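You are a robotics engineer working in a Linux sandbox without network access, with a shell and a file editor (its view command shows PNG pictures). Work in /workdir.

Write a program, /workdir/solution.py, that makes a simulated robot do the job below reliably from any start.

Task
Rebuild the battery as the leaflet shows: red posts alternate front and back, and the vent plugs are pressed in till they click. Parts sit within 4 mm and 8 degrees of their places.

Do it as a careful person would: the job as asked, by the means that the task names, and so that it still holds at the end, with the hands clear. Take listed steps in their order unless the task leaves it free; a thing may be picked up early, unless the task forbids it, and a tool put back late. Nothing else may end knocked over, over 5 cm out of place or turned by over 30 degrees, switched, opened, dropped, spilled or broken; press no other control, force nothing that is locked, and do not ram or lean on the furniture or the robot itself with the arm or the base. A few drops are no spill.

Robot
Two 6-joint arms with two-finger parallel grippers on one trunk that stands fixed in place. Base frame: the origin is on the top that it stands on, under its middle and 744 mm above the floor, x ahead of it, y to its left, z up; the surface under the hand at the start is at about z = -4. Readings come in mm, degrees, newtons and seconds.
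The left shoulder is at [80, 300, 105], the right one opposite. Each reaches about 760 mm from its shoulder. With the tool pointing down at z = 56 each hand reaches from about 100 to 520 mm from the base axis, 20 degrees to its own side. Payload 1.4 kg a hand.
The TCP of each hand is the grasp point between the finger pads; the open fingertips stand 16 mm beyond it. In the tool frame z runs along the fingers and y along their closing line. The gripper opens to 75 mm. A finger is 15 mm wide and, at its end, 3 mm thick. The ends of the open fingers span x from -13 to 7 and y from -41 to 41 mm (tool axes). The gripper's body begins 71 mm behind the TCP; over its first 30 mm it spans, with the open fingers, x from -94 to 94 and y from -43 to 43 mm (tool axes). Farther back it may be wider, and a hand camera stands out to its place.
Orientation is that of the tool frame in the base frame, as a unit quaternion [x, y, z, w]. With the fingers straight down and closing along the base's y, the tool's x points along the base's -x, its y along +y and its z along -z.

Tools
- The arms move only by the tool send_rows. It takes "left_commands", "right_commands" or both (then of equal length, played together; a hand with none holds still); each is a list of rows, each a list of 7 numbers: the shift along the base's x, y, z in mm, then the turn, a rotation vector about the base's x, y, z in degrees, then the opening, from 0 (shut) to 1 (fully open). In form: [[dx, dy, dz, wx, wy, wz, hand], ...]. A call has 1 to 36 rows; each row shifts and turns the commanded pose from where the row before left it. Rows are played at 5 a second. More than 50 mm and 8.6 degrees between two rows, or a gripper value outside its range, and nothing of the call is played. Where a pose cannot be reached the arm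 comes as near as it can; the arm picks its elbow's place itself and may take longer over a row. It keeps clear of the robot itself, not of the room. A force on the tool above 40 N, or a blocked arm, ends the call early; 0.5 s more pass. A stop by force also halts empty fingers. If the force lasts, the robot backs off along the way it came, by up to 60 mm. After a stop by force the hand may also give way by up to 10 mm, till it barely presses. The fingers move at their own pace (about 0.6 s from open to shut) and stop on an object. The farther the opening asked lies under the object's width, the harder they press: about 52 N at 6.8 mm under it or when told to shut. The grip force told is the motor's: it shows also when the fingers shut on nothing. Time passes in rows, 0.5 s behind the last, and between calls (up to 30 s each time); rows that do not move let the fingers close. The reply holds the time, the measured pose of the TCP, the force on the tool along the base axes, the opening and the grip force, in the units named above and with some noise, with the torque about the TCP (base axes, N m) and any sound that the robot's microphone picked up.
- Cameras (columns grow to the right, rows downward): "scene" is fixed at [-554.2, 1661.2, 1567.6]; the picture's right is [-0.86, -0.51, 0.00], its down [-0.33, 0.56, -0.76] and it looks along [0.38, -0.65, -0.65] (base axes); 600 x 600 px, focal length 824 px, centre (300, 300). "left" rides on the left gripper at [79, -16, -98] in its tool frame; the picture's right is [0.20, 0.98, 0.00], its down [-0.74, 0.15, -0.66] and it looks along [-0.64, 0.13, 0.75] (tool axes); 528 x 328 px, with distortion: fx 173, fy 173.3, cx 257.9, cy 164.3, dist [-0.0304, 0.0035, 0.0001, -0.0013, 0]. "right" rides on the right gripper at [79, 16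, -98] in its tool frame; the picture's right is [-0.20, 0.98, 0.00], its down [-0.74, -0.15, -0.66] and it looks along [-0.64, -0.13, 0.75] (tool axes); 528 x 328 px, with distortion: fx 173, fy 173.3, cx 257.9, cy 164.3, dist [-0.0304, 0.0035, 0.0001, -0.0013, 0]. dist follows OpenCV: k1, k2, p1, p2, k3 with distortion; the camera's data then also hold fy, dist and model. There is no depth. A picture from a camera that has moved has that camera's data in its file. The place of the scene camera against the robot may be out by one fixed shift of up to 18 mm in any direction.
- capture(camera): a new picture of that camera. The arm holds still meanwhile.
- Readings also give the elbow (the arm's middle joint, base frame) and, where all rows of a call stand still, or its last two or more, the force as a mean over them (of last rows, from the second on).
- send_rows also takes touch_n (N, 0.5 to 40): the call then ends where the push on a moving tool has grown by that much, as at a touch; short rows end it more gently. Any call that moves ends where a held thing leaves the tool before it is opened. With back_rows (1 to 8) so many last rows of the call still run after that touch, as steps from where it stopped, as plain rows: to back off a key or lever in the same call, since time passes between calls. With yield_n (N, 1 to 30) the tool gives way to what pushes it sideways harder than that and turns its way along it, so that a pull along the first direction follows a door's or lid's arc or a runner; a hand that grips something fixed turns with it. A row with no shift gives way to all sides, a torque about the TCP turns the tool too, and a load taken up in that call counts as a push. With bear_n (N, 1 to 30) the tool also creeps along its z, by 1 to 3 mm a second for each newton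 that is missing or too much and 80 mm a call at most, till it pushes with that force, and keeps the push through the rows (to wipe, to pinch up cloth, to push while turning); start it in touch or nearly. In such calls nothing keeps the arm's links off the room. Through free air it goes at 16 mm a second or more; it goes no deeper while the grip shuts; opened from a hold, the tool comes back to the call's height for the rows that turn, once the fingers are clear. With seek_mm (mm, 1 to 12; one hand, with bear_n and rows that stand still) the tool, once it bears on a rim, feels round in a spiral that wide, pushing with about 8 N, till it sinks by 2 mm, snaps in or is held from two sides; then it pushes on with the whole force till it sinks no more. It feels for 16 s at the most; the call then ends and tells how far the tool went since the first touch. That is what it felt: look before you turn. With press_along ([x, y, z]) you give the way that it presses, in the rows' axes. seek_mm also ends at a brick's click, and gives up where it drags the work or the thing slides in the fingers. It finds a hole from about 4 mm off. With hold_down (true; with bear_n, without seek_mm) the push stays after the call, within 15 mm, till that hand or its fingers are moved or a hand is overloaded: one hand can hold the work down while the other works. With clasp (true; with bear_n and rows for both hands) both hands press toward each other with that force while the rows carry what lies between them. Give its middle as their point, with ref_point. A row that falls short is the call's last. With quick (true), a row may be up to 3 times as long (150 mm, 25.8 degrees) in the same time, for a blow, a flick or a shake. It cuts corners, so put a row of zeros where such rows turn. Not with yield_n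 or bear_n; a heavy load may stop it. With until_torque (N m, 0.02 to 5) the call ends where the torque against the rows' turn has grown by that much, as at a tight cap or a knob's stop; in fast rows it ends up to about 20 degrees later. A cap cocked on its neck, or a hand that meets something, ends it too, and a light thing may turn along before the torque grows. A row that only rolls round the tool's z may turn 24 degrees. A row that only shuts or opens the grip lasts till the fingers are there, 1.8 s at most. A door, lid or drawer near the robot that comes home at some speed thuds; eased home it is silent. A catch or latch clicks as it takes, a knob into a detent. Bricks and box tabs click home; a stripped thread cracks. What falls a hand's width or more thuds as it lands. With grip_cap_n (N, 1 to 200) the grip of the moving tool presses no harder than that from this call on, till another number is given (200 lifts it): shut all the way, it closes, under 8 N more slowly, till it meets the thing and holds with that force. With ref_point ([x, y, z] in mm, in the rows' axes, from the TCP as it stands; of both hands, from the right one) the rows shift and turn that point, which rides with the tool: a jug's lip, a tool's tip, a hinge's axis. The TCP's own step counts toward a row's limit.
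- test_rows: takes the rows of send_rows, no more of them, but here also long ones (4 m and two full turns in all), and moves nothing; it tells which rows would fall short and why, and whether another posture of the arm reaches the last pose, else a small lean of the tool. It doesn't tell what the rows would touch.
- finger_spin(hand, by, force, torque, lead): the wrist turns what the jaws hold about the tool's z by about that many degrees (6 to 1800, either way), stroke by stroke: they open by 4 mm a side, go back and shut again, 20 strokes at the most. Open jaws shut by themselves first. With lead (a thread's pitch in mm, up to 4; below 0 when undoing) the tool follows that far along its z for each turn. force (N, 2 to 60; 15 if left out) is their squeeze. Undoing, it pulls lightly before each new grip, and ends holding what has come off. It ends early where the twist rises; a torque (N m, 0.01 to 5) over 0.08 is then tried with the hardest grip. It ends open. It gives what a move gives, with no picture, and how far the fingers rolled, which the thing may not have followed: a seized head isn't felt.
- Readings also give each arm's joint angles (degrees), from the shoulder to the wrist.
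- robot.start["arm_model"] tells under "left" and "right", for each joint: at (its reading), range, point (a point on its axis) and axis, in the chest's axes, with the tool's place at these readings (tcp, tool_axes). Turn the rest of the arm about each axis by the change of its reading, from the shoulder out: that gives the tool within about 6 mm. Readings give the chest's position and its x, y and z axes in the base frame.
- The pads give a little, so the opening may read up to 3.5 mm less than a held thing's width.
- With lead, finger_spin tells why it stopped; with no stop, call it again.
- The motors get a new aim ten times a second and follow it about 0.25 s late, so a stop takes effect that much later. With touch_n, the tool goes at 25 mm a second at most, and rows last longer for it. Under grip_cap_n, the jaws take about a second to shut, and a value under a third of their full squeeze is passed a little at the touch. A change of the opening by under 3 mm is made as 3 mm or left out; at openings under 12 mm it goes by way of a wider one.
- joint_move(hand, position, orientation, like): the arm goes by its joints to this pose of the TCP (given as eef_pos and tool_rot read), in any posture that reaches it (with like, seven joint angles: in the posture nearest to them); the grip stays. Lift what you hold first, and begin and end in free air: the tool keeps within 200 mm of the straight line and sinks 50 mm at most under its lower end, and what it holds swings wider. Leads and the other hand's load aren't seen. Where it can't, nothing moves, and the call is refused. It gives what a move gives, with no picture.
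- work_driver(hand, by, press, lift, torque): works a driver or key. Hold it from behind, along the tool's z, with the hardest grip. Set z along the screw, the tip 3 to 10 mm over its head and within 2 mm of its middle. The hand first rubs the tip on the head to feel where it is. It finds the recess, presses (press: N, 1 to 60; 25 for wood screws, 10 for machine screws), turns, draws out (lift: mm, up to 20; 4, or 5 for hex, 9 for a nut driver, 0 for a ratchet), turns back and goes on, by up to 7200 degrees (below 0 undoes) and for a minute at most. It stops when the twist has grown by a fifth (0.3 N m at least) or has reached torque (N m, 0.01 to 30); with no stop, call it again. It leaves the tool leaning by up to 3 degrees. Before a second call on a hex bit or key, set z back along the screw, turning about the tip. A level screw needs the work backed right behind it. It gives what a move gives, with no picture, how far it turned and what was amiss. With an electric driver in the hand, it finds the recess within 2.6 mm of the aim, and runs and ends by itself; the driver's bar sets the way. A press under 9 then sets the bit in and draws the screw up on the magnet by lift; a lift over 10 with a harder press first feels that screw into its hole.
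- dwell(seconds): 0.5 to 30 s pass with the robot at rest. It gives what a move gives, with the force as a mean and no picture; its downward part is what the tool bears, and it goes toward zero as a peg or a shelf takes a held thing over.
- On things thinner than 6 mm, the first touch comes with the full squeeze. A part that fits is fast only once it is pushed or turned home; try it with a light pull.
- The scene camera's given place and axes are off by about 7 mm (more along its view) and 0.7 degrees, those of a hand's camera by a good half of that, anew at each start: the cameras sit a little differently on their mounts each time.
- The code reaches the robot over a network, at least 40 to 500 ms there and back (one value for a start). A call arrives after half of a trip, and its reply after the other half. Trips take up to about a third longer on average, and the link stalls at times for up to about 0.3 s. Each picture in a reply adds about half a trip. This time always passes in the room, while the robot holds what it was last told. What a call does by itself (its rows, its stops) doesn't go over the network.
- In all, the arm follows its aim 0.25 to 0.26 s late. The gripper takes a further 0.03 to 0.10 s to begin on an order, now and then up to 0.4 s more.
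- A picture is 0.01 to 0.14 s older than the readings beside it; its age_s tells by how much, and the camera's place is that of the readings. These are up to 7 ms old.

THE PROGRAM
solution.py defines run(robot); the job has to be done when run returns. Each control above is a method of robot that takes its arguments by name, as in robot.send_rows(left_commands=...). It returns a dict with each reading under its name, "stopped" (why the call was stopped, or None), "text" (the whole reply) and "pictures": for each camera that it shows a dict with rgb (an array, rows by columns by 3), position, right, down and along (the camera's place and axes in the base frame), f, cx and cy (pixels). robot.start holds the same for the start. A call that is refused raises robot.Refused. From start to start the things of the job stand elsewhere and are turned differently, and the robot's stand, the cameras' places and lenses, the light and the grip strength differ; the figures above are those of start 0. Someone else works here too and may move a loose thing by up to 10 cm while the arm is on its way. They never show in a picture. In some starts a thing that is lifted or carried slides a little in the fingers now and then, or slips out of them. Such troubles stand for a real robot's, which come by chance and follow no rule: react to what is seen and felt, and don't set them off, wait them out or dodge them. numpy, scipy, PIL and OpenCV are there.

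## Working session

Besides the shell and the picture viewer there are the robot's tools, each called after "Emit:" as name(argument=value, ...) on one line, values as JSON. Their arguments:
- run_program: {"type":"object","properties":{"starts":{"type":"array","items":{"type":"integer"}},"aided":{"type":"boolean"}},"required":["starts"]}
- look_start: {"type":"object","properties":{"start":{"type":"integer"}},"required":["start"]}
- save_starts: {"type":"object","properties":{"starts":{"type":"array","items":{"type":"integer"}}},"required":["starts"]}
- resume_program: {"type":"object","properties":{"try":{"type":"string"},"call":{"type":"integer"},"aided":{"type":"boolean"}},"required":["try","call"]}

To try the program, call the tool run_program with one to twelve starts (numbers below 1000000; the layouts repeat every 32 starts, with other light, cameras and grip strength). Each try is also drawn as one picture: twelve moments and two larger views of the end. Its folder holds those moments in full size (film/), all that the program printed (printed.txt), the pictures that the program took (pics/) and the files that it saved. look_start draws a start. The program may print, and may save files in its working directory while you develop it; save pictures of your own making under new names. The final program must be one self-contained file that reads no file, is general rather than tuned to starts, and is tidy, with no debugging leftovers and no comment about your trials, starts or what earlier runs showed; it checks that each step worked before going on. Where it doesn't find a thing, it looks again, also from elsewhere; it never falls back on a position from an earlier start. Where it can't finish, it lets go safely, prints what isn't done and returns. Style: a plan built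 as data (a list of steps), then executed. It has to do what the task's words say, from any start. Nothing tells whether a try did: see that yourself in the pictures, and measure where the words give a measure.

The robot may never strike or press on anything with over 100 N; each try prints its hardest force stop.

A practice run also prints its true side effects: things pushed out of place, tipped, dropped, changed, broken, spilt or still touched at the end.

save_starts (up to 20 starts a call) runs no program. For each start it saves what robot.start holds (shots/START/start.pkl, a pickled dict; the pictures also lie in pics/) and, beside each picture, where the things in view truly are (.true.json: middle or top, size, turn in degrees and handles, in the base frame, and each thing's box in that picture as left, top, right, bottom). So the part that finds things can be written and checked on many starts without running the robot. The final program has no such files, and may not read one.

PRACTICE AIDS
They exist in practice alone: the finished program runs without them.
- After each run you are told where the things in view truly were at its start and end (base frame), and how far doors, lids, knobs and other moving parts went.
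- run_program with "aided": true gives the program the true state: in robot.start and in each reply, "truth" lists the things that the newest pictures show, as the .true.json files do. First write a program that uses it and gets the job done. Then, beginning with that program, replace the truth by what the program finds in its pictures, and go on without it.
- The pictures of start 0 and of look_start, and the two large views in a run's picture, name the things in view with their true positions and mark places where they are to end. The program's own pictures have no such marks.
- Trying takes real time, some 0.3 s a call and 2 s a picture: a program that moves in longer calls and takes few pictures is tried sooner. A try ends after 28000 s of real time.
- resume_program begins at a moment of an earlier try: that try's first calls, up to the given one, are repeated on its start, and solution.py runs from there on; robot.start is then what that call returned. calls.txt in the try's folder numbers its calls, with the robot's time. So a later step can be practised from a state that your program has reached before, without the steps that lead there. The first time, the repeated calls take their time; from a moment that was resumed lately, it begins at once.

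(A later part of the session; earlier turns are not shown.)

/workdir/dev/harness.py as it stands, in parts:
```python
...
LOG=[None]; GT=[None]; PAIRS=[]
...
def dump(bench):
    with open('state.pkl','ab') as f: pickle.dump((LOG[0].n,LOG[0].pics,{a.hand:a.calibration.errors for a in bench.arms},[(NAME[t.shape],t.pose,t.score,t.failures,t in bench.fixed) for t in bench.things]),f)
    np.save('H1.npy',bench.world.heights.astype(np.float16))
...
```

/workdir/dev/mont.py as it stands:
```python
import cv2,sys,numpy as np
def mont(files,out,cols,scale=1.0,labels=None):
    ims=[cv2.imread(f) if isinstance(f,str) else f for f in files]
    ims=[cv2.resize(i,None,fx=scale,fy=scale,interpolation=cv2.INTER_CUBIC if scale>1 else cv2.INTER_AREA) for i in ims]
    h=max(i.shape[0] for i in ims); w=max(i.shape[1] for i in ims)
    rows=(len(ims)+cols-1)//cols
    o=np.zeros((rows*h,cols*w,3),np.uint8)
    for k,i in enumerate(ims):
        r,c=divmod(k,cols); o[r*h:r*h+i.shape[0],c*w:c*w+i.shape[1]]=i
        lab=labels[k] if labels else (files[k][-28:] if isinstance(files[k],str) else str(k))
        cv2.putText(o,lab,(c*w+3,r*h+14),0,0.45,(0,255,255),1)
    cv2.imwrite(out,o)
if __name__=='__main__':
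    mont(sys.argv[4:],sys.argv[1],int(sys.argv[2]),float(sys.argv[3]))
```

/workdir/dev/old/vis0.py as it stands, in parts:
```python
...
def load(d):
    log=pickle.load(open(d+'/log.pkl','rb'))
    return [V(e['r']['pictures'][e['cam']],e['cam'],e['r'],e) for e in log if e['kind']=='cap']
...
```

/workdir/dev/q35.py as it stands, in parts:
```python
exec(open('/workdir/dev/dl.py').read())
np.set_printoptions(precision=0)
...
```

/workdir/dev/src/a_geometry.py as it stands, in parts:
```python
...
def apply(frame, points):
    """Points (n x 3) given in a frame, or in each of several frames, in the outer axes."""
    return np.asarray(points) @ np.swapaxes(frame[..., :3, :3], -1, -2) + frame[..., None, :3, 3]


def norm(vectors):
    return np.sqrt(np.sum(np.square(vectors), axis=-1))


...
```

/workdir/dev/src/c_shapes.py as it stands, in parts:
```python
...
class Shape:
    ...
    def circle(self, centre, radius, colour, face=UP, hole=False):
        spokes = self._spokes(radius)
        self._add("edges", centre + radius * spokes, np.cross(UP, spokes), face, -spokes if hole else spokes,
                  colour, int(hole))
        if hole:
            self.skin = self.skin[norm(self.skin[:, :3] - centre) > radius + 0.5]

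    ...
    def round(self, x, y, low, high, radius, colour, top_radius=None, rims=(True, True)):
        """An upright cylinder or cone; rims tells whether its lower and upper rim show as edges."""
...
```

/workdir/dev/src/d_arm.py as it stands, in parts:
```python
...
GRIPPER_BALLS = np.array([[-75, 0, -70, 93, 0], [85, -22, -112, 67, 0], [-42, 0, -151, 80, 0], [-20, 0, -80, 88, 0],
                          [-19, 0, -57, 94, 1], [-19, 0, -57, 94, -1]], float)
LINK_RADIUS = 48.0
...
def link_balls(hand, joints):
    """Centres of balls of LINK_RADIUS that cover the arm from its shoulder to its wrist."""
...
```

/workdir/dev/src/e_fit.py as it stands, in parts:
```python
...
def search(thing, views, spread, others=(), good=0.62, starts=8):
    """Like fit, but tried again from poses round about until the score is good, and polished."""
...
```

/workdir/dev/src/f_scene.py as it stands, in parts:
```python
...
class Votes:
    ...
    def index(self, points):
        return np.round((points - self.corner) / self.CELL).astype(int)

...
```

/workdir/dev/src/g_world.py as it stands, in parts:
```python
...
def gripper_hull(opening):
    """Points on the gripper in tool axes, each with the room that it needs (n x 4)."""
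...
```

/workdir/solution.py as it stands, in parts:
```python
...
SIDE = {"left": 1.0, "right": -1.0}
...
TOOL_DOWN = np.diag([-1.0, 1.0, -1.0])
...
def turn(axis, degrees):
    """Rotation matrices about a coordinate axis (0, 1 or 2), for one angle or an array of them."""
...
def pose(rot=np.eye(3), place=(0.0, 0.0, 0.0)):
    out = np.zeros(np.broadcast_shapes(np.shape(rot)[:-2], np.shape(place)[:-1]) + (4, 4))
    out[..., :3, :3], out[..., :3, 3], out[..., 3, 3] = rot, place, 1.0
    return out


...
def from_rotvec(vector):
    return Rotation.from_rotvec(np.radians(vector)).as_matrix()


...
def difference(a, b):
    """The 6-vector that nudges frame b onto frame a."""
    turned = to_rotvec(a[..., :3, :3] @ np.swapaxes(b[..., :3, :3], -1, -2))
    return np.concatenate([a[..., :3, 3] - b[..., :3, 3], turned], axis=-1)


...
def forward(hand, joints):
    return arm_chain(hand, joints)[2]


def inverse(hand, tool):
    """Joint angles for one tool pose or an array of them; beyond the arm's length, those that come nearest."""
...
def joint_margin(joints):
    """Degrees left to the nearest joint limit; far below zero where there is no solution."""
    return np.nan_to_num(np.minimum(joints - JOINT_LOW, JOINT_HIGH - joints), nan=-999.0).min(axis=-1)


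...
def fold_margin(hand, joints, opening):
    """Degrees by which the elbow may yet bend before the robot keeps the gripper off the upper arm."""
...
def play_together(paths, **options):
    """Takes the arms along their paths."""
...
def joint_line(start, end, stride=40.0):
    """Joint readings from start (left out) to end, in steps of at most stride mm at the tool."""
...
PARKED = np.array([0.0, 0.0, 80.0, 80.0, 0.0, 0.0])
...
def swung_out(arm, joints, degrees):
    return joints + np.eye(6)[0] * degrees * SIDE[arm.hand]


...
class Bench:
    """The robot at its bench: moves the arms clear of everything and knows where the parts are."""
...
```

```bash
cd /workdir/dev; cat > x7.py <<'E'
LIMIT=3000
def run(robot):
    h='left' if 'start16' in os.getcwd() else 'right'
    bench=Bench(robot); LOG[0]=type('L',(),dict(n=0,pics=0,clock=0))
    for deg in (16.,75.): play_together({a:joint_line(a.aim,swung_out(a,PARKED,deg if a.hand!=h else 0.)) for a in bench.arms})
    a=[a for a in bench.arms if a.hand==h][0]; out=[]; rng=np.random.default_rng(len(h)); s=SIDE[h]
    while len(out)<1500:
        p=rng.uniform([-80,-330,5],[200,520,260])*[1,s,1]; p[2]=5+(p[2]-5)**2/255
        R=from_rotvec(rng.normal(size=3)*[25,25,0])@turn(2,rng.uniform(0,360))@TOOL_DOWN
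        q1=inverse(h,pose(R,p)); q0=inverse(h,pose(R,p+rng.uniform([60,-80,0],[200,80,150])))
        w=rng.choice([25.,50.,75.])
        if min(joint_margin(q1),joint_margin(q0))<0 or abs(q1-q0).max()>90: continue
        q=np.linspace(q0,q1,31)
        if fold_margin(h,q,w).min()<0: continue
        path=np.vstack([np.linspace(a.aim,q0,6)[1:],q]); cm=forward(h,path)
        st=difference(cm,np.concatenate([[a.command],cm[:-1]]))
        try: r=robot.test_rows(**{h+'_commands':np.column_stack([st,np.ones(len(st))*w/75]).tolist()})
        except robot.Refused as e: r={'text':'REFUSED '+str(e)}
        out.append((h,path,w,r['text']))
    pickle.dump(out,open('tests.pkl','wb'))
E
cat src/*.py harness.py x7.py > ../solution.py
```

```text
(no output)
```

Emit:
run_program(starts=[16,3], aided=true)

```text
start 16: the program ran to its end; ended at 292 s after 1502 calls; force stops 0; side effects: none; picture: runs/024_start16/film.png
truly, at the start (base frame, mm): lead plate pack middle [415.0, 195.0, 49.0], turned 6.0 degrees; lead plate pack middle [141.0, 158.0, 49.0], turned -174.0 degrees; lead plate pack middle [292.0, 130.0, 57.0], turned -37.0 degrees; lead plate pack middle [382.0, -113.0, 49.0], turned 38.0 degrees; lead plate pack middle [118.0, -131.0, 49.0], turned 20.0 degrees; lead plate pack middle [469.0, 239.0, 49.0], turned 175.0 degrees; battery lid middle [434.0, -348.0, 20.0], turned -83.0 degrees; lead link middle [351.0, -4.0, 0.0], turned -30.0 degrees; lead link middle [450.0, -186.0, 0.0], turned 15.0 degrees; lead link middle [231.0, -260.0, 6.0], turned -6.0 degrees; lead link middle [169.0, -33.0, 0.0], turned -83.0 degrees; lead link middle [137.0, -350.0, 0.0], turned -167.0 degrees; vent plug middle [329.0, -261.0, 13.0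], turned 97.0 degrees; vent plug middle [334.0, -300.0, 13.0], turned 97.0 degrees; vent plug middle [339.0, -340.0, 13.0], turned 97.0 degrees; vent plug middle [343.0, -380.0, 13.0], turned 97.0 degrees
truly, at the end (base frame, mm): lead plate pack middle [415.0, 195.0, 49.0], turned 6.0 degrees; lead plate pack middle [141.0, 158.0, 49.0], turned -174.0 degrees; lead plate pack middle [292.0, 130.0, 57.0], turned -37.0 degrees; lead plate pack middle [382.0, -113.0, 49.0], turned 38.0 degrees; lead plate pack middle [118.0, -131.0, 49.0], turned 20.0 degrees; lead plate pack middle [469.0, 239.0, 49.0], turned 175.0 degrees; battery lid middle [434.0, -348.0, 20.0], turned -83.0 degrees; lead link middle [351.0, -4.0, 0.0], turned -30.0 degrees; lead link middle [450.0, -186.0, 0.0], turned 15.0 degrees; lead link middle [231.0, -260.0, 6.0], turned -6.0 degrees; lead link middle [169.0, -33.0, 0.0], turned -83.0 degrees; lead link middle [137.0, -350.0, 0.0], turned -167.0 degrees; plus terminal cover middle [192.0, -524.0, 5.0], turned 61.0 degrees; vent plug middle [329.0, -261.0, 13.0], turned 97.0 degrees; vent plug middle [334.0, -300.0, 13.0], turned 97.0 degrees; vent plug middle [339.0, -340.0, 13.0], turned 97.0 degrees

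start 3: the program ran to its end; ended at 557 s after 1502 calls; force stops 0; side effects: none; picture: runs/024_start3/film.png
truly, at the start (base frame, mm): lead plate pack middle [184.0, 313.0, 15.0], turned -15.0 degrees; lead plate pack middle [317.0, 473.0, 59.0], turned 162.0 degrees; lead plate pack middle [158.0, 133.0, 51.0], turned -64.0 degrees; lead plate pack middle [409.0, 281.0, 51.0], turned -74.0 degrees; lead plate pack middle [93.0, 490.0, 51.0], turned 169.0 degrees; lead plate pack middle [357.0, 346.0, 55.0], turned -149.0 degrees; battery lid middle [414.0, 10.0, 20.0], turned 83.0 degrees; lead link middle [421.0, -253.0, 2.0], turned 153.0 degrees; lead link middle [159.0, -60.0, 2.0], turned 99.0 degrees; lead link middle [218.0, -68.0, 8.0], turned 112.0 degrees; lead link middle [381.0, 166.0, 2.0], turned -135.0 degrees; lead link middle [60.0, -102.0, 2.0], turned 61.0 degrees; plus terminal cover middle [180.0, 30.0, 7.0], turned -172.0 degrees; vent plug middle [302.0, 83.0, 7.0], turned -117.0 degrees; vent plug middle [320.0, -14.0, 15.0], turned 92.0 degrees; vent plug middle [322.0, -54.0, 15.0], turned 92.0 degrees
truly, at the end (base frame, mm): lead plate pack middle [184.0, 313.0, 15.0], turned -15.0 degrees; lead plate pack middle [317.0, 473.0, 59.0], turned 162.0 degrees; lead plate pack middle [158.0, 133.0, 51.0], turned -64.0 degrees; lead plate pack middle [409.0, 281.0, 51.0], turned -74.0 degrees; lead plate pack middle [93.0, 490.0, 51.0], turned 169.0 degrees; lead plate pack middle [357.0, 346.0, 55.0], turned -149.0 degrees; battery lid middle [414.0, 10.0, 20.0], turned 83.0 degrees; lead link middle [421.0, -253.0, 2.0], turned 153.0 degrees; lead link middle [159.0, -60.0, 2.0], turned 99.0 degrees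; lead link middle [218.0, -68.0, 8.0], turned 112.0 degrees; lead link middle [381.0, 166.0, 2.0], turned -135.0 degrees; lead link middle [60.0, -102.0, 2.0], turned 61.0 degrees; plus terminal cover middle [180.0, 30.0, 7.0], turned -172.0 degrees; vent plug middle [302.0, 83.0, 7.0], turned -117.0 degrees; vent plug middle [320.0, -14.0, 15.0], turned 92.0 degrees; vent plug middle [294.0, -220.0, 7.0], turned 77.0 degrees
```

```bash
cd /workdir/dev; cat > q36.py <<'E'
exec(open('/workdir/dev/dl.py').read())
import collections
for d in ('024_start16','024_start3'):
    T=pickle.load(open('/workdir/runs/%s/tests.pkl'%d,'rb'))
    C=collections.Counter(re.sub(r'[\d.]+','#',x) for h,p,w,t in T for x in re.findall(r'row \d+: ([^;)]*)',t)[:1]); print(C.most_common(8))
print([t[:700] for h,p,w,t in T if 'body' in t][:2])
E
python3 q36.py
```

```text
[("the arm would meet the robot's body", 690), ('the arm would meet the other arm', 42)]
[("the arm would meet the robot's body", 663), ('the arm would meet the other arm', 43)]
["right hand would fall short: row 28, 29, 30, 31, 32, 33, 34, 35, 36 (row 28: the arm would meet the robot's body; short by 7.0 mm and 0.0 degrees; no clear posture reaches the last pose from here)", "right hand would fall short: row 36 (row 36: the arm would meet the robot's body; short by 9.0 mm and 0.0 degrees; no clear posture reaches the last pose from here; it does with the tool turned by [5.0, 14.0, 1.0] degrees about the base axes)"]
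```

```bash
cd /workdir/dev; cat > q36.py <<'E'
exec(open('/workdir/dev/dl.py').read())
OK=[];BAD=[];OTH=[]
for d in ('024_start16','024_start3'):
    for h,p,w,t in pickle.load(open('/workdir/runs/%s/tests.pkl'%d,'rb')):
        m=re.search(r'\(row (\d+): ([^;)]*)',t); k=int(m.group(1)) if m else 37
        if 'REFUSED' in t or k<7: continue
        mir=np.array([1,1,1,1,1,1]) if h=='left' else np.array([-1,1,1,1,-1,-1])
        OK+=[np.append(q*mir,w) for q in p[5:k-1]]
        if m: (BAD if 'body' in m.group(2) else OTH).append(np.append(p[k-1]*mir,w))
OK,BAD,OTH=map(np.array,(OK,BAD,OTH))
def balls(Q):
    T=forward('left',Q[:,:6]); B=apply(T,GRIPPER_BALLS[:,:3])+((Q[:,6]/2-12)[:,None]*GRIPPER_BALLS[:,4])[...,None]*T[:,None,:3,1]
    return np.concatenate([B,T[:,None,:3,3],link_balls('left',Q[:,:6])[:,[7,8,11,15,17]]],1)
if __name__=='__main__':
  print(len(OK),len(BAD),len(OTH)); A=balls(OK); B=balls(BAD); ims=[]
  for i in (0,1,2,4):
    for zl,zh in ((0,130),(130,220),(220,500)):
        im=np.full((260,450,3),255,np.uint8)
        for P,c in ((A[:,i],(0,160,0)),(B[:,i],(0,0,255))):
            for x,y,z in P[(P[:,2]>zl)&(P[:,2]<zh)]: cv2.circle(im,(int((600-y)/2),int((350-x)/2)),1,c,-1)
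        for y in (300,0,-300): cv2.circle(im,(int((600-y)/2),int((350-60*(y!=0))/2)),4,(255,0,0),-1)
        ims.append(im)
  cv2.imwrite('/workdir/view/a.png',np.vstack([np.hstack(ims[k:k+3]) for k in range(0,12,3)]))
E
python3 q36.py
```

```text
70044 1158 52
```

View /workdir/view/a.png

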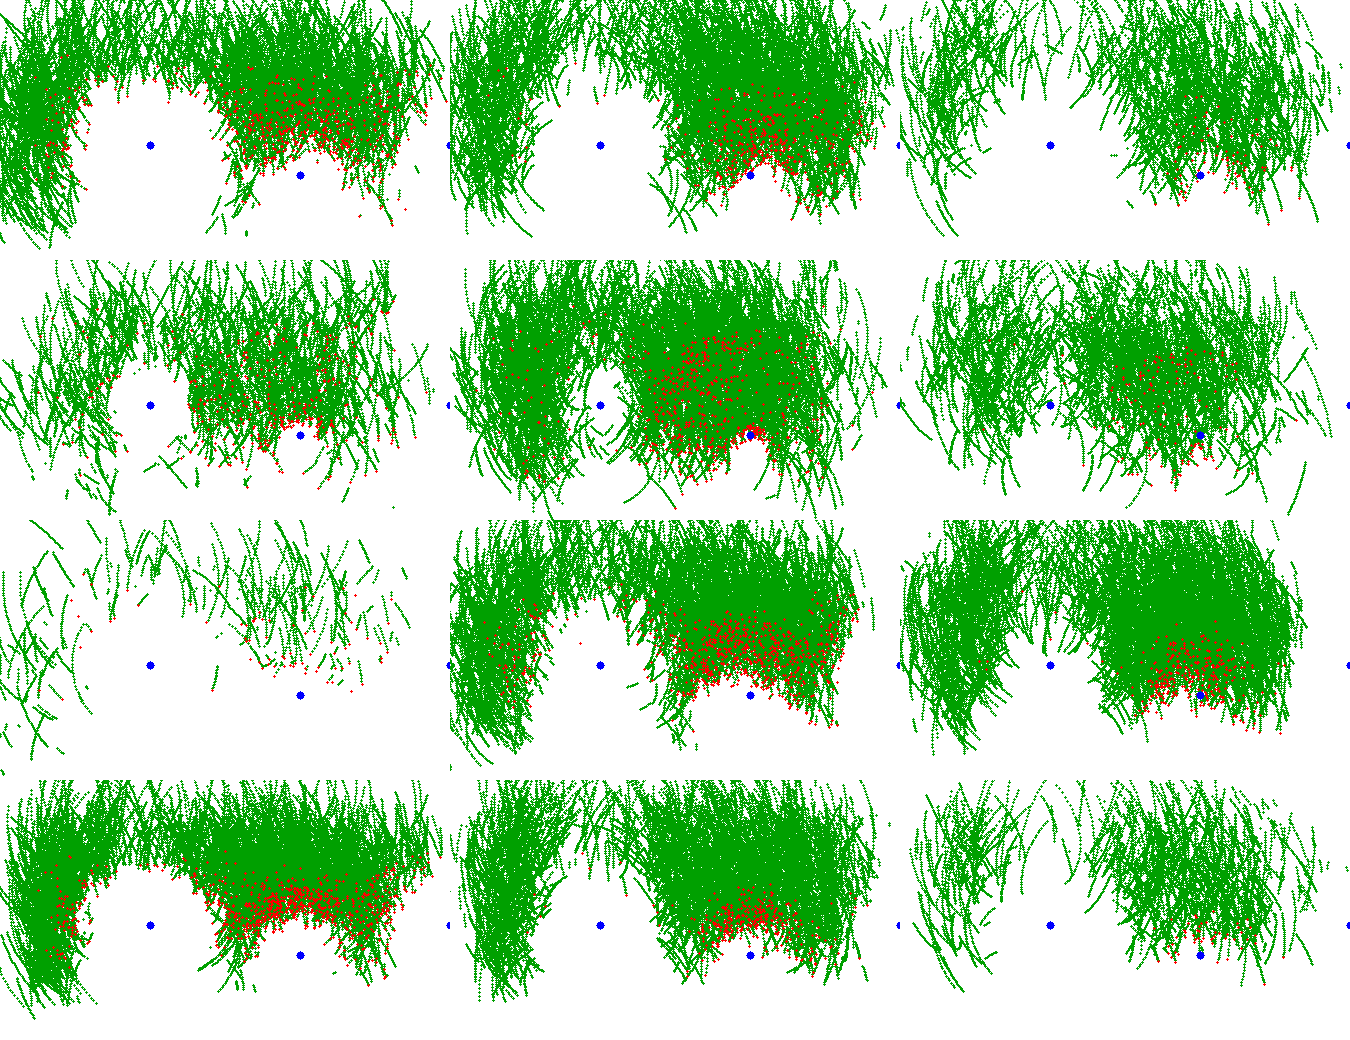

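```bash
cd /workdir/dev; cat > q37.py <<'E'
__name__='x'; exec(open('/workdir/dev/q36.py').read())
from scipy.optimize import least_squares
np.set_printoptions(precision=0)
def gb(Q,G):
    T=forward('left',Q[:,:6]); return T,(Q[:,6]/2-12)
def seg(P,a,b):
    u=b-a; t=np.clip((P-a)@u/(u@u+1e-9),0,1); return norm(P-a-t[...,None]*u)
G0=np.vstack([GRIPPER_BALLS[:5],[0,0,-5,60,1]])
def model(x,TW,full=False):
    T,w=TW; G=G0.copy(); G[:,:4]+=x[-24:].reshape(6,4); G=np.vstack([G,G[4:]*[1,-1,1,1,-1]])
    P=apply(T,G[:,:3])+(w[:,None]*G[:,4])[...,None]*T[:,None,:3,1]
    D=[norm(P-[x[0],0,x[1]])-x[2], seg(P,np.array([x[3],0,100]),np.array([x[4],0,500]))-x[5], norm(P-[x[6],300,x[7]])-x[8], norm(P-[x[9],-300,x[10]])-x[11]]
    D=np.stack(D,-1)-G[:,3,None]
    return D if full else D.min((1,2))
x0=np.array([0,50,60, 0,-100,-10, 60,50,50, 60,50,50]+[0]*24,float)
A,B=gb(OK,G0),gb(BAD,G0)
for reg in (30,.1):
  x=x0.copy()
  for it in range(3):
    k=model(x,A)<25; As=(A[0][k],A[1][k])
    f=lambda x:np.concatenate([np.minimum(model(x,As),0),np.maximum(model(x,B),0),x[12:]*np.r_[[reg]*20,[.05]*4]])
    x=least_squares(f,x,loss='soft_l1',f_scale=3,max_nfev=40).x
  a,b=model(x,A),model(x,B); print(x[:12],'\n',G0[:,:4]+x[12:].reshape(6,4),'\nok',np.percentile(a,[0,.1,.5,1]),'bad',np.percentile(b,[1,50,90,95,99,100]))
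  D=model(x,B,True).reshape(len(b),-1); print(np.bincount(D.argmin(1),minlength=32).reshape(8,4).T)
for i in np.argsort(-b)[:10]: print(round(b[i]),BAD[i],B[0][i,:3,3])
E
python3 q37.py
```

```text
[  -2.   44.    2.   -2. -148.  -28.   42.   55.   42.   19.  -27.   80.] 
 [[ -58.  -21.  -70.   93.]
 [  85.  -22. -112.   61.]
 [ -42.   -0. -151.   81.]
 [ -20.    0.  -80.   88.]
 [ -29.    0.  -57.   94.]
 [  -5.   22.  -11.   65.]] 
ok [-46. -12.  -4.  -1.] bad [-18.   2.  21.  27.  40.  63.]
[[123  46   8   2  24  34  40 120]
 [150 119  33   6  21   6  34  48]
 [ 34  40   1   1  51  34  12  35]
 [ 22   4   0   0  14  38   1  57]]
[  -2.   41.   -7.   -4. -160.  -33.   40.   61.   30.   23.  -24.   66.] 
 [[ -64.   39.  -70.   89.]
 [  82.  -19. -114.   71.]
 [ -39.    8. -178.   99.]
 [ -60.  -34.  -66.   93.]
 [  15.   52.  -44.   50.]
 [  -5.   22.   -6.   72.]] 
ok [-43. -11.  -4.  -1.] bad [-17.   1.  18.  23.  30.  42.]
[[ 22  39   4 102   6  29  25 108]
 [ 63 123  69 151   3   9  24  43]
 [ 33  39   1  36  36  18  26  16]
 [ 15   2   0  18   0  42   3  53]]
42 [-106.   -9.  126.   75.   58.  -53.   50.] [167.  92. 186.]
37 [ 49. -20. 154.  40.  38. -53.  25.] [ 51. 489.  40.]
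36 [-59. -30. 156.  34. -23.  56.  50.] [ 61. 106.  27.]
36 [-107.   48.   42.   75.   27.   16.   75.] [ -21. -174.  108.]
35 [-96.   5. 126.  79.  33.  64.  50.] [102. 163.  58.]
34 [-109.   26.   66.   42.   51.  -31.   25.] [  39. -192.  255.]
34 [-76.   1. 127.  79.  -7. -83.  25.] [119. 169.  49.]
34 [-106.   34.   79.   53.   20.  -41.   25.] [  16. -144.   63.]
33 [-68.  -9. 143.  35.  34.  29.  25.] [203. 144.   9.]
32 [-67.  32. 103.  16. -41.  63.  25.] [ 105. -162.   36.]
```

```bash
cd /workdir/dev; cat > q37.py <<'E'
__name__='x'; exec(open('/workdir/dev/q36.py').read())
from scipy.optimize import least_squares
np.set_printoptions(precision=0)
# keep the last OK samples of each test and a few others
def gb(Q): return forward('left',Q[:,:6]).astype(np.float64),Q[:,6]/2
def seg(P,a,b):
    u=b-a; t=np.clip((P-a)@u/(u@u+1e-9),0,1); return norm(P-a-t[...,None]*u)
def box(P,lo,hi): return norm(P-np.clip(P,lo,hi))
G0=np.array([[0,2,8,8,1],[-20,6,-25,18,1],[-70,14,-62,22,1],[-5,14,-62,15,1],[-75,35,-80,16,0],[-10,35,-80,16,0],[-82,10,-98,20,0],[-44,0,-140,36,0],[86,17,-110,27,0]],float)
NB=17
def model(x,TW,full=False):
    T,w=TW; G=G0.copy(); G[:,:4]+=x[NB:].reshape(-1,4); G=np.vstack([G,G*[1,-1,1,1,-1]])
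    P=apply(T,G[:,:3])+(w[:,None]*G[:,4])[...,None]*T[:,None,:3,1]; M=P.copy(); M[...,1]=abs(M[...,1])-300
    D=[box(P,[x[0],-x[2],-99],[x[1],x[2],x[3]])-x[4], seg(P,np.array([x[5],0,60]),np.array([x[6],0,500]))-x[7], box(M,[x[8],-x[10],-99],[x[9],x[10],x[11]])-x[12],seg(M,np.array([x[13],0,0]),np.array([x[14],0,x[15]]))-x[16]]
    D=np.stack(D,-1)-G[:,3,None]
    return D if full else D.min((1,2))
x0=np.array([-30,30,30,40,25, 0,-150,35, 20,100,100,15,20, 60,60,70,55]+[0]*G0[:,:4].size,float)
A,B=gb(OK),gb(BAD)
x=x0.copy()
for it in range(3):
    k=model(x,A)<10; As=(A[0][k],A[1][k])
    f=lambda x:np.concatenate([np.minimum(model(x,As),0),np.maximum(model(x,B),0),x[NB:]*.15])
    x=least_squares(f,x,loss='soft_l1',f_scale=3,max_nfev=15).x
a,b=model(x,A),model(x,B); print(x[:NB],'\n',G0[:,:4]+x[NB:].reshape(-1,4),'\nok',np.percentile(a,[0,.1,.5,1]),'bad',np.percentile(b,[1,50,90,95,99,100]))
D=model(x,B,True).reshape(len(b),-1); print(np.bincount(D.argmin(1),minlength=D.shape[1]).reshape(-1,4).T)
for i in np.argsort(-b)[:10]: print(round(b[i]),BAD[i],B[0][i,:3,3])
E
time python3 q37.py
```

```text
[ 198.   40.   34.   48.    5.   20. -156.   18.   28.   89.  100.   55.    4.   38.   68.   93.   38.] 
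 [[  -4.    9.    6.   10.]
 [ -19.   -3.  -34.   17.]
 [ -89.   27.  -60.    9.]
 [  20.   36.  -43.   -4.]
 [ -31.   28.  -59.   39.]
 [  -7.  102.  -56.  -12.]
 [ -72.    3.  -89.   29.]
 [ -36.    0. -181.   38.]
 [  86.   14. -102.    8.]] 
ok [-16.  -8.  -3.  -1.] bad [-15.   1.  12.  16.  31.  58.]
[[ 19   0   4   1   6   1   1   0  10  57   1  16   4  37   1   6   1  12]
 [ 12   0  48   5  17   2  22   9  26  45   0 108  37  80  17  22  67 104]
 [ 74   0   8  15  46   1   4   0  12  75   1  17  12  44   2   1   0  17]
 [  3   0   4   0   0   6   1   0   1   3   0   4   1   0   8   0   0   0]]
58 [-106.   -9.  126.   75.   58.  -53.   50.] [167.  92. 186.]
41 [-103.  -11.  129.   63.   49.  103.   50.] [107.  63.  88.]
40 [-107.   -9.  130.   72.   26.  -59.   25.] [117. 124.  95.]
40 [-109.   26.   66.   42.   51.  -31.   25.] [  39. -192.  255.]
39 [-118.  -11.  122.   77.   13.   94.   25.] [-35. 135.  88.]
35 [-107.   48.   42.   75.   27.   16.   75.] [ -21. -174.  108.]
34 [-111.   -8.  132.   68.   27.  -79.   75.] [108. 102.  83.]
34 [-87. -39. 127.  86.  -5. -62.  50.] [ 89. 200. 136.]
33 [-91.  14. 140.  44.  38. -76.  50.] [192. 116.   1.]
33 [-101.   22.  106.   15.  -22.  -95.   75.] [ -52. -187.   55.]
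real	0m40.321s
user	0m37.014s
sys	0m0.913s
```

```bash
cd /workdir/dev; cat > q37.py <<'E'
exec(open('/workdir/dev/dl.py').read())
from scipy.optimize import least_squares
np.set_printoptions(precision=0)
OK=[];BAD=[];R=[]
for d in ('024_start16','024_start3'):
    for h,p,w,t in pickle.load(open('/workdir/runs/%s/tests.pkl'%d,'rb')):
        m=re.search(r'\(row (\d+): ([^;)]*); short by ([\d.]+) mm',t); k=int(m.group(1)) if m else 37
        if 'REFUSED' in t or k<7: continue
        mir=np.array([1,1,1,1,1,1]) if h=='left' else np.array([-1,1,1,1,-1,-1]); p=p*mir
        OK+=[np.append(q,w) for q in p[5:k-1]]
        if m and 'body' in m.group(2):
            st=norm(np.diff(forward('left',p[k-2:k])[:,:3,3],axis=0))[0]; R.append(float(m.group(3))/st)
            BAD.append(np.append((p[k-1]+p[k-2])/2,w))
OK,BAD=map(np.array,(OK,BAD)); print(np.percentile(R,[1,10,50,90,99])*100)
def gb(Q): return forward('left',Q[:,:6]),Q[:,6]/2,link_balls('left',Q[:,:6])[:,8:]
def seg(P,a,b):
    u=b-a; t=np.clip((P-a)@u/(u@u+1e-9),0,1); return norm(P-a-t[...,None]*u)
def box(P,lo,hi): return norm(P-np.clip(P,lo,hi))
G0=np.array([[0,2,8,8,1],[-80,14,-62,15,1],[0,14,-62,12,1],[-75,35,-80,16,0],[-10,35,-80,16,0],[-82,10,-98,20,0],[-44,0,-140,36,0],[86,-16,-110,27,0],[60,0,-120,22,0]],float)
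NB=18
def model(x,TW,full=False):
    T,w,L=TW; G=G0.copy(); G[:,:4]+=x[NB:].reshape(-1,4); G=np.vstack([G,G[:6]*[1,-1,1,1,-1]])
    P=apply(T,G[:,:3])+(w[:,None]*G[:,4])[...,None]*T[:,None,:3,1]; P=np.concatenate([P,L],1); r=np.append(G[:,3],[x[17]]*L.shape[1]); M=P.copy(); M[...,1]=abs(M[...,1])-300; M[...,0]-=60
    C=np.stack([norm(P[...,:2]-[x[0],0]),P[...,2]],-1); E=np.stack([norm(M[...,:2]),M[...,2]],-1)
    D=[box(C,[-9,-99],[x[1],x[2]])-x[4], seg(P,np.array([x[5],0,x[3]]),np.array([x[6],0,500]))-x[7], box(M,[-x[8],-x[10],-99],[x[9],x[10],x[11]])-x[12],box(E,[-9,-99],[x[13],x[15]])-x[16]]
    D=np.stack(D,-1)-r[:,None]
    return D if full else D.min((1,2))
x0=np.array([0,40,40,60,10, 0,-150,25, 36,36,100,20,10, 35,0,70,15,35]+[0]*G0[:,:4].size,float)
A,B=gb(OK),gb(BAD)
x=x0.copy()
for it in range(3):
    k=model(x,A)<6; As=tuple(a[k] for a in A)
    f=lambda x:np.concatenate([np.minimum(model(x,As),0),model(x,B),(x-x0)*.2])
    x=least_squares(f,x,loss='soft_l1',f_scale=3,max_nfev=15).x
a,b=model(x,A),model(x,B); print(x[:NB],'\n',G0[:,:4]+x[NB:].reshape(-1,4),'\nok',np.percentile(a,[0,.1,.5,1]),'bad',np.percentile(b,[1,10,50,90,95,99,100]))
D=model(x,B,True).reshape(len(b),-1); print(np.bincount(D.argmin(1),minlength=D.shape[1]).reshape(-1,4).T)
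for j in range(4): print(j,np.percentile(b[D.argmin(1)%4==j],[1,10,50,90,99]))
for i in np.argsort(-b)[:10]: print(round(b[i]),BAD[i],B[0][i,:3,3],divmod(D[i].argmin(),4))
E
time python3 q37.py
```

```text
[ 44.  61. 107. 153. 196.]
[ -73.  148.  121.   76.  -16.    3. -135.   19.   42.   87.  149.  108.  -16.   16.   -0.  171.   11.   17.] 
 [[  -5.    2.    3.   16.]
 [ -49.    6.  -43.   16.]
 [  -8.    9.  -39.   16.]
 [ -82.   52.  -64.   16.]
 [  -6.   50.  -59.   16.]
 [ -83.   15.  -86.   16.]
 [ -36.    1. -146.   16.]
 [  85.  -16. -111.   16.]
 [  36.   -0. -119.   16.]] 
ok [-7. -1. -0. -0.] bad [-5. -0.  0.  1.  4. 14. 31.]
[[ 37   9  21  47  20   0   0  40   0  64   7  42 170 106   2   0   0   0   0   0   0   0   0   2   7   8]
 [  6   1   0  17   2  11   0  72   7  14   4   2  42  25   6   0   0   0   1   0   1   1   0   4   2   4]
 [ 14   1  27  53  65   1   0  20   0   3   4  21  73  66   1   0   0   0   0   0   0   0   0   0   2   0]
 [  0   0   0   1   0   0   0   0   0   0   0   0   1   1   0   0   0   0   0   0   0   0   0   0   0   0]]
0 [-1. -0.  0.  0.  4.]
1 [-6. -3. -0.  8. 25.]
2 [-0. -0.  0.  0.  1.]
3 [-3. -1.  9. 16. 17.]
31 [-105.  -10.  126.   75.   58.  -54.   50.] [169.  93. 189.] (np.int64(25), np.int64(1))
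30 [-104.   17.   94.   10.   39.   29.   25.] [  26. -218.  181.] (np.int64(7), np.int64(0))
27 [-107.   17.   83.   55.   37.  -69.   25.] [  70. -132.  202.] (np.int64(23), np.int64(1))
25 [-102.    7.  108.    9.   45.   55.   50.] [  54. -174.  170.] (np.int64(23), np.int64(1))
24 [-107.  -10.  110.   78.   21.  -32.   75.] [ 80.  87. 162.] (np.int64(5), np.int64(1))
23 [-108.   12.   80.   40.    3.  -38.   25.] [ -53. -163.  234.] (np.int64(23), np.int64(1))
23 [-106.  -15.  117.   64.   38.  -31.   25.] [114.  60. 172.] (np.int64(12), np.int64(1))
20 [-103.    6.  106.   22.   46.  -35.   75.] [ 102. -114.  186.] (np.int64(23), np.int64(1))
17 [-86. -39. 127.  86.  -5. -62.  50.] [ 90. 200. 136.] (np.int64(13), np.int64(3))
16 [-109.   26.   66.   42.   51.  -31.   25.] [  40. -193.  255.] (np.int64(21), np.int64(1))
real	1m10.143s
user	1m5.500s
sys	0m1.320s
```

```bash
cd /workdir/dev; python3 - <<'E'
s=open('q37.py').read()
s=s.replace("def box(P,lo,hi): return norm(P-np.clip(P,lo,hi))","def box(P,lo,hi): e=np.maximum(lo-P,P-hi); return norm(np.maximum(e,0))+np.minimum(e.max(-1),0)")
s=s.replace("BAD.append(np.append((p[k-1]+p[k-2])/2,w))","BAD.append(np.append(p[k-1]+(p[k-2]-p[k-1])*max(R[-1]-3.5/st,0),w))")
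s=s.replace("[:10]: print","[:5]: print")
open('q37.py','w').write(s)
E
time python3 q37.py
```

```text
[ 44.  61. 107. 153. 196.]
[  -3.   54.   51.   53.   -1.   15. -161.   23.   18.   22.   95.   50.   13.   80.   -0.  110.  -32.   36.] 
 [[  -4.    9.    6.    8.]
 [ -50.   21.  -37.    6.]
 [  24.   21.  -28.  -11.]
 [ -82.   51.  -61.   14.]
 [ -11.   41.  -47.   23.]
 [ -63.    4.  -82.   33.]
 [ -38.  -12. -131.   26.]
 [  84.  -17. -111.   15.]
 [  32.   -0. -124.   17.]] 
ok [-26.  -5.  -1.   1.] bad [-10.  -4.   1.  10.  13.  18.  65.]
[[ 14   1   1   5   8   3   0  15   0  56   4   1  26  33   2   0   0   0   0   0   0   0   0   0   2   2]
 [ 10   1   1  44   9  23   2 138  10  44  11   7 117  87  12   0   0   0   5   1   6  10   5  11  36  54]
 [ 58  11   6  14  37   6   0  30   0  64  14   5  23  43   2   0   0   0   0   0   0   0   0   0   0   0]
 [  5   0   0   5   4   1   0   1   0   4   1   0   3   3   0   0   0   0   0   0   0   0   0   0   0   1]]
0 [-11.  -4.   2.   9.  16.]
1 [-9. -4.  0.  8. 14.]
2 [-16.  -5.   2.  11.  17.]
3 [-9. -5.  8. 32. 63.]
65 [ -10.  -38.  135.   82.   21. -101.   75.] [194. 380. 131.] (np.int64(10), np.int64(3))
56 [  8. -58. 137.  82. -21.  85.  75.] [164. 213. 150.] (np.int64(0), np.int64(3))
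43 [-86. -39. 127.  86.  -5. -62.  50.] [ 90. 200. 136.] (np.int64(9), np.int64(3))
31 [ 87. -26. 134.  82.  -9.  52.  25.] [125. 387. 100.] (np.int64(0), np.int64(2))
27 [ 22. -20. 129.  85. -12.   5.  25.] [149. 296. 111.] (np.int64(0), np.int64(3))
real	1m0.531s
user	0m54.200s
sys	0m1.384s
```

```bash
cd /workdir/dev; cat > q38.py <<'E'
src=open('/workdir/dev/q37.py').read(); exec(src[:src.index('def gb')])
def sd(*e): e=np.stack(e,-1); return norm(np.maximum(e,0))+np.minimum(e.max(-1),0)
def pts(Q):
    out=[]
    for w in (25,50,75):
        k=Q[:,6]==w; H=gripper_hull(w); P=np.concatenate([apply(forward('left',Q[k,:6]),H[:,:3]),link_balls('left',Q[k,:6])[:,10:]],1).astype(np.float32); out.append((k,P,np.append(H[:,3],[LINK_RADIUS]*9).astype(np.float32)))
    return out
def model(x,O):
    out=np.zeros((len(O[0][0]),4)); x=x.astype(np.float32)
    for k,P,r in O:
        X,Y,Z=np.moveaxis(P,-1,0); Y=abs(Y); r=r*x[13]
        out[k]=np.stack([(d-r).min(1) for d in (sd(abs(X-60)-x[0],abs(Y-300)-x[1],Z-x[2])-x[3], sd(np.hypot(X,Y)-x[4],Z-x[5])-x[3], np.hypot((X-x[6]+x[7]*.01*Z)*.93,Y)-x[8], sd(np.hypot(X-x[9],Y-300)-x[10],Z-x[11])-x[3])],1)
    return out
x0=np.array([22,97,52,11,43,40,36,39.4,23,60,30,70,0,1.]); B=pts(BAD); a=model(x0,pts(OK[::1])).min(1); A=pts(OK[a<4]); print((a<4).sum())
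f=lambda x:np.concatenate([np.minimum(model(x,A).min(1),0),model(x,B).min(1),(x-x0)*np.r_[[.2]*13,float(sys.argv[1])]])
x=least_squares(f,x0,loss='soft_l1',f_scale=3,max_nfev=10,diff_step=3e-3,x_scale=np.r_[[1]*13,.03]).x
a,D=model(x,A).min(1),model(x,B); b=D.min(1); print(x[:13],round(x[13],2),'ok',np.percentile(a,[0,1,5,25]),'bad',np.percentile(b,[1,10,50,90,95,99,100]))
for j in range(4): print(j,(D.argmin(1)==j).sum(),np.percentile(b[D.argmin(1)==j],[1,10,50,90,99]) if (D.argmin(1)==j).any() else '')
E
time python3 q38.py 1;  python3 q38.py 10000
```

```text
[ 44.  61. 107. 153. 196.]
3548
[ 57. 129.  80. -23.  76.  77.  54.  32.   4.  78.  59. 117.   0.] 0.39 ok [-27. -11.  -5.   1.] bad [-14.  -4.   3.  17.  21.  30.  55.]
0 324 [-16.  -4.   4.  15.  27.]
1 298 [-18.  -5.   3.  17.  24.]
2 512 [-9. -4.  3. 17. 30.]
3 24 [-9. -4. 11. 37. 47.]
[ 44.  61. 107. 153. 196.]
3548
[ 51. 126.  72. -23.  70.  71.  54.  39.  -0.  95.  42. 162.  -0.] 0.89 ok [-35. -16.  -8.   1.] bad [-17.  -5.   5.  19.  22.  28.  38.]
0 304 [-21.  -4.   7.  16.  27.]
1 256 [-20.  -7.   7.  21.  26.]
2 564 [-13.  -5.   4.  19.  29.]
3 34 [-12.  -5.   5.  25.  36.]
real	0m48.561s
user	0m45.545s
sys	0m0.844s
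```

```bash
cd /workdir/dev; cat > q38.py <<'E'
src=open('/workdir/dev/q37.py').read(); exec(src[:src.index('def gb')])
BAD=BAD[fold_margin('left',BAD[:,:6],BAD[:,6])>2]
def sd(*e): e=np.stack(e,-1); return norm(np.maximum(e,0))+np.minimum(e.max(-1),0)
def gb(Q): return forward('left',Q[:,:6]),Q[:,6]/2,link_balls('left',Q[:,:6])[:,10:]
G0=np.array([[-4,5,6,10,1],[-50,15,-37,10,1],[-85,20,-60,10,1],[0,20,-55,10,1],[-82,45,-65,14,0],[-11,41,-67,20,0],[-63,4,-82,33,0],[-38,0,-131,30,0],[84,-17,-111,15,0],[32,0,-124,17,0]],float)
NB=13
def model(x,TW,full=False):
    T,w,L=TW; G=G0.copy(); G[:,:4]+=x[NB:].reshape(-1,4); G=np.vstack([G,G[:7]*[1,-1,1,1,-1]])
    P=apply(T,G[:,:3])+(w[:,None]*G[:,4])[...,None]*T[:,None,:3,1]; P=np.concatenate([P,L],1); r=np.append(G[:,3],[x[12]]*L.shape[1])
    X,Y,Z=np.moveaxis(P,-1,0); Y=abs(Y)
    D=np.stack([sd(abs(X-x[9])-x[0],abs(Y-300)-x[1],Z-x[2]+x[10]*.01*abs(Y-300))-x[3], sd(np.hypot(X,Y)-x[4],Z-x[5])-x[11], np.hypot((X-x[6]+x[7]*.01*Z)*.93,Y)-x[8]],-1)-r[:,None]
    return D if full else D.min((1,2))
x0=np.array([22,97,62,11,43,40,36,39.4,23,60,15,10,36]+[0]*G0[:,:4].size,float); A,B=gb(OK),gb(BAD); x=x0.copy()
for it in range(3):
    k=model(x,A)<6; As=tuple(a[k] for a in A)
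    f=lambda x:np.concatenate([np.minimum(model(x,As),0),model(x,B),(x-x0)*.1])
    x=least_squares(f,x,loss='soft_l1',f_scale=3,max_nfev=25).x
a,b=model(x,A),model(x,B); print(x[:NB],'\n',G0[:,:4]+x[NB:].reshape(-1,4),'\nok',np.percentile(a,[0,.1,.5,1]),'bad',np.percentile(b,[1,10,50,90,95,99,100]))
D=model(x,B,True).reshape(len(b),-1); print(np.bincount(D.argmin(1),minlength=D.shape[1]).reshape(-1,3).T)
for j in range(3): print(j,np.percentile(b[D.argmin(1)%3==j],[1,10,50,90,99]))
n=len(b)//2; print(np.percentile(b[:n],[10,50,90]),np.percentile(b[n:],[10,50,90]))
E
time python3 q38.py
```

```text
[ 44.  61. 107. 153. 196.]
[ 31. 110.  86.  -7.  50.  51.  34.  38.  20.  66.  21.  -1.  37.] 
 [[  -2.    9.    6.    9.]
 [ -51.   27.    2.  -10.]
 [-103.   45.  -61.  -14.]
 [   9.   26.  -60.    1.]
 [ -81.   50.  -62.   17.]
 [ -13.   41.  -46.   25.]
 [ -59.   -0.  -83.   39.]
 [ -38.    0. -131.   30.]
 [  84.  -17. -112.   17.]
 [  32.    0. -121.   18.]] 
ok [-26.  -5.  -1.   1.] bad [-10.  -4.   1.  10.  13.  19.  63.]
[[ 57   9   0   3  23  40   3   0  26   0  54  20   2   1  27  49   7   0   0   0   0   0   0   0   0   0]
 [ 15   3   0   1   5   7   2   0  17   0  61   3   1   3  24  31   3   0   0   0   0   0   0   0   2   2]
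 [  9   1   0   1  45   9  12   0 133  10  41  16   6   8 112  79  21   0   5   1   7  10   6  10  38  54]]
0 [-11.  -5.   3.  12.  36.]
1 [-11.  -4.   1.   7.  15.]
2 [-8. -3.  1.  9. 14.]
[-4.  1. 10.] [-4.  1.  9.]
real	0m49.117s
user	0m46.569s
sys	0m0.796s
```

```bash
cd /workdir/dev; cat at.py; sed -n '/^class View/,/^class Calib/p' src/b_camera.py | head -60; cd /workdir/runs/023_start14; awk -F/ '$1>=700' trace.txt | grep "==\|look\|found\|recheck\|MISHAP" | sed 's/  */ /g' | cut -c1-140 | head -24
```

```text
"""at.py RUN lo hi x y z [r]: pictures lo..hi nearest to a true place"""
from dl import *
d='/workdir/runs/'+sys.argv[1]; lo,hi=map(int,sys.argv[2:4]); p=np.array(sys.argv[4:7],float); r=int(sys.argv[7]) if len(sys.argv)>7 else 50
s=int(re.search(r'start(\d+)',d).group(1))
vs,cal=loadrun(d,hi); Ps,err,G=pickle.load(open((d if os.path.exists(d+'/cal.pkl') else DS[s])+'/cal.pkl','rb'))
for h in SIDE: cal[h].errors=err[h]
vs=vs[lo:]
for v in vs: v.pose=cal[v.hand].true_tool(v.joints)@cal[v.hand].mount
masks(vs,cal); p=apply(inv(G),[p])[0]; ims=[]
for v in nearest_views(vs,p,6):
    c=v.project(p[None])[0]; x0=int(np.clip(c[0]-r,0,528-2*r));y0=int(np.clip(c[1]-r,0,328-2*r)); ims.append(crop(v.rgb,x0,y0,x0+2*r,y0+2*r,300/(2*r),.8,0))
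mont(ims,'/workdir/view/a.png',3,1,['']*len(ims))
class View:
    """A picture of a hand camera, with the joint readings it was taken at and its true pose."""

    def __init__(self, hand, picture, calibration, load):
        self.hand, self.rgb, self.load = hand, np.asarray(picture["rgb"], np.uint8), load
        self.focal = np.array([picture["f"], picture.get("fy", picture["f"])])
        self.centre = np.array([picture["cx"], picture["cy"]])
        self.distortion = np.array(picture.get("dist", np.zeros(5)), float)
        self.joints = inverse(hand, told_camera_pose(picture) @ inv(calibration.told_mount))
        self.pose = calibration.true_tool(self.joints, load) @ calibration.mount
        self.clear = np.ones(self.rgb.shape[:2], np.uint8)
        self.light = bench_light(self.rgb)

    def project(self, points):
        """Pixel coordinates of points in the base frame."""
        local = (points - self.pose[:3, 3]) @ self.pose[:3, :3]
        depth = np.maximum(local[..., 2], 1e-3)
        x, y = local[..., 0] / depth, local[..., 1] / depth
        k1, k2, p1, p2, _ = self.distortion
        r2 = np.minimum(x * x + y * y, 6.0)
        gain = 1.0 + r2 * (k1 + k2 * r2) + 2 * (p1 * np.clip(y, -3, 3) + p2 * np.clip(x, -3, 3))
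        return np.stack([x * gain + p2 * r2, y * gain + p1 * r2], -1) * self.focal + self.centre

    def rays(self, pixels):
        """Unit directions, in the base frame, of the rays through pixels (n x 2)."""
        matrix = np.array([[self.focal[0], 0, self.centre[0]], [0, self.focal[1], self.centre[1]], [0, 0, 1]])
        flat = cv2.undistortPoints(np.asarray(pixels, float).reshape(-1, 1, 2), matrix, self.distortion)[:, 0]
        return unit(np.column_stack([flat, np.ones(len(flat))]) @ self.pose[:3, :3].T)


def told_camera_pose(picture):
    axes = np.column_stack([picture["right"], picture["down"], picture["along"]])
    return pose(Rotation.from_matrix(axes).as_matrix(), picture["position"])


def sample(image, pixels, how=cv2.INTER_LINEAR):
    """The image's values at pixel coordinates (... x 2); zero outside it."""
    flat = np.clip(pixels, -9, 9999).astype(np.float32).reshape(-1, 2)
    count = len(flat)
    padded = np.zeros(((count // 256 + 1) * 256, 2), np.float32)
    padded[:count] = flat
    values = cv2.remap(image, padded.reshape(-1, 256, 2), None, how)
    return values.reshape((-1,) + image.shape[2:])[:count].reshape(pixels.shape[:-1] + image.shape[2:])


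class Calibration:
706/194 t1305 MISHAP it doesn't go in
812/259 t1392 recheck plug [334.4 -86.1 20.8] 0.66
812/259 t1392 recheck cover [521.4 -63.8 11.0] 0.81
812/259 t1392 == vent plug of cell 6 right [334.9 -81.5 19.5] w17 tilt 14>15 6.97 SEAT part 0>0
815/260 t1414 look 0.64 [ 0.1 1.7 -1.6 4.6 -10.0 -1.3] T[ 0.9 -4.2 6.8] t105/10
821/260 t1426 MISHAP the fingers did not close on it
852/274 t1475 recheck plug [335.0 -79.8 17.9] 0.69
852/274 t1475 == vent plug of cell 6 right [329.9 -88.2 18.0] w17 tilt 14>15 8.04 SEAT part 0>0
855/275 t1488 look 0.55 [ 1.0 0.1 -1.1 -1.4 -12.1 -1.3] T[-0.1 -2.8 5.9] t90/12
855/275 t1488 == vent plug of cell 6 right [331.0 -88.1 16.8] w17 tilt 10>15 8.08 SEAT part 12>0
857/276 t1495 look 0.77 [-3.2 2.0 1.3 -8.9 7.9 -2.0] T[ 3.1 -4.8 4.6] t90/11
857/276 t1495 == vent plug of cell 6 right [327.8 -86.1 18.1] w17 tilt 14>15 8.04 SEAT part 0>0
859/277 t1498 look 0.67 [ 2.0 0.4 -0.6 9.4 -10.2 -0.1] T[ 1.1 -5.2 5.3] t90/13
859/277 t1498 == vent plug of cell 6 left [329.8 -85.7 17.4] w17 tilt 20>15 8.24 SEAT part 13>0
862/278 t1511 look 0.61 [ 4.9 -0.8 -1.3 15.4 -12.7 -0.9] T[-3.8 -4.3 6.6] t90/33
862/278 t1511 == vent plug of cell 6 left [333.0 -91.0 20.8] w17 tilt 22>29 8.66 relay part 142>90
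864/279 t1520 look 0.49 [-4.2 0.2 0.8 -7.2 -3.8 -5.0] T[ 2.1 -0.0 1.1] t90/144
864/279 t1520 MISHAP it is not where it was
895/293 t1572 recheck plug [333.0 -91.0 20.8] 0.57
994/357 t1654 recheck plug [329.9 -87.2 23.1] 0.57
994/357 t1654 recheck cover [520.6 -64.0 11.0] 0.81
994/357 t1654 == vent plug of cell 6 left [329.9 -87.9 25.1] w17 tilt 42>14 14.16 relay part 147>90
999/358 t1691 look 0.38 [ 0.3 0.8 0.0 1.7 -4.9 -3.8] T[ 0.7 -3.8 -2.4] t90/143
999/358 t1691 MISHAP it is not where it was
```

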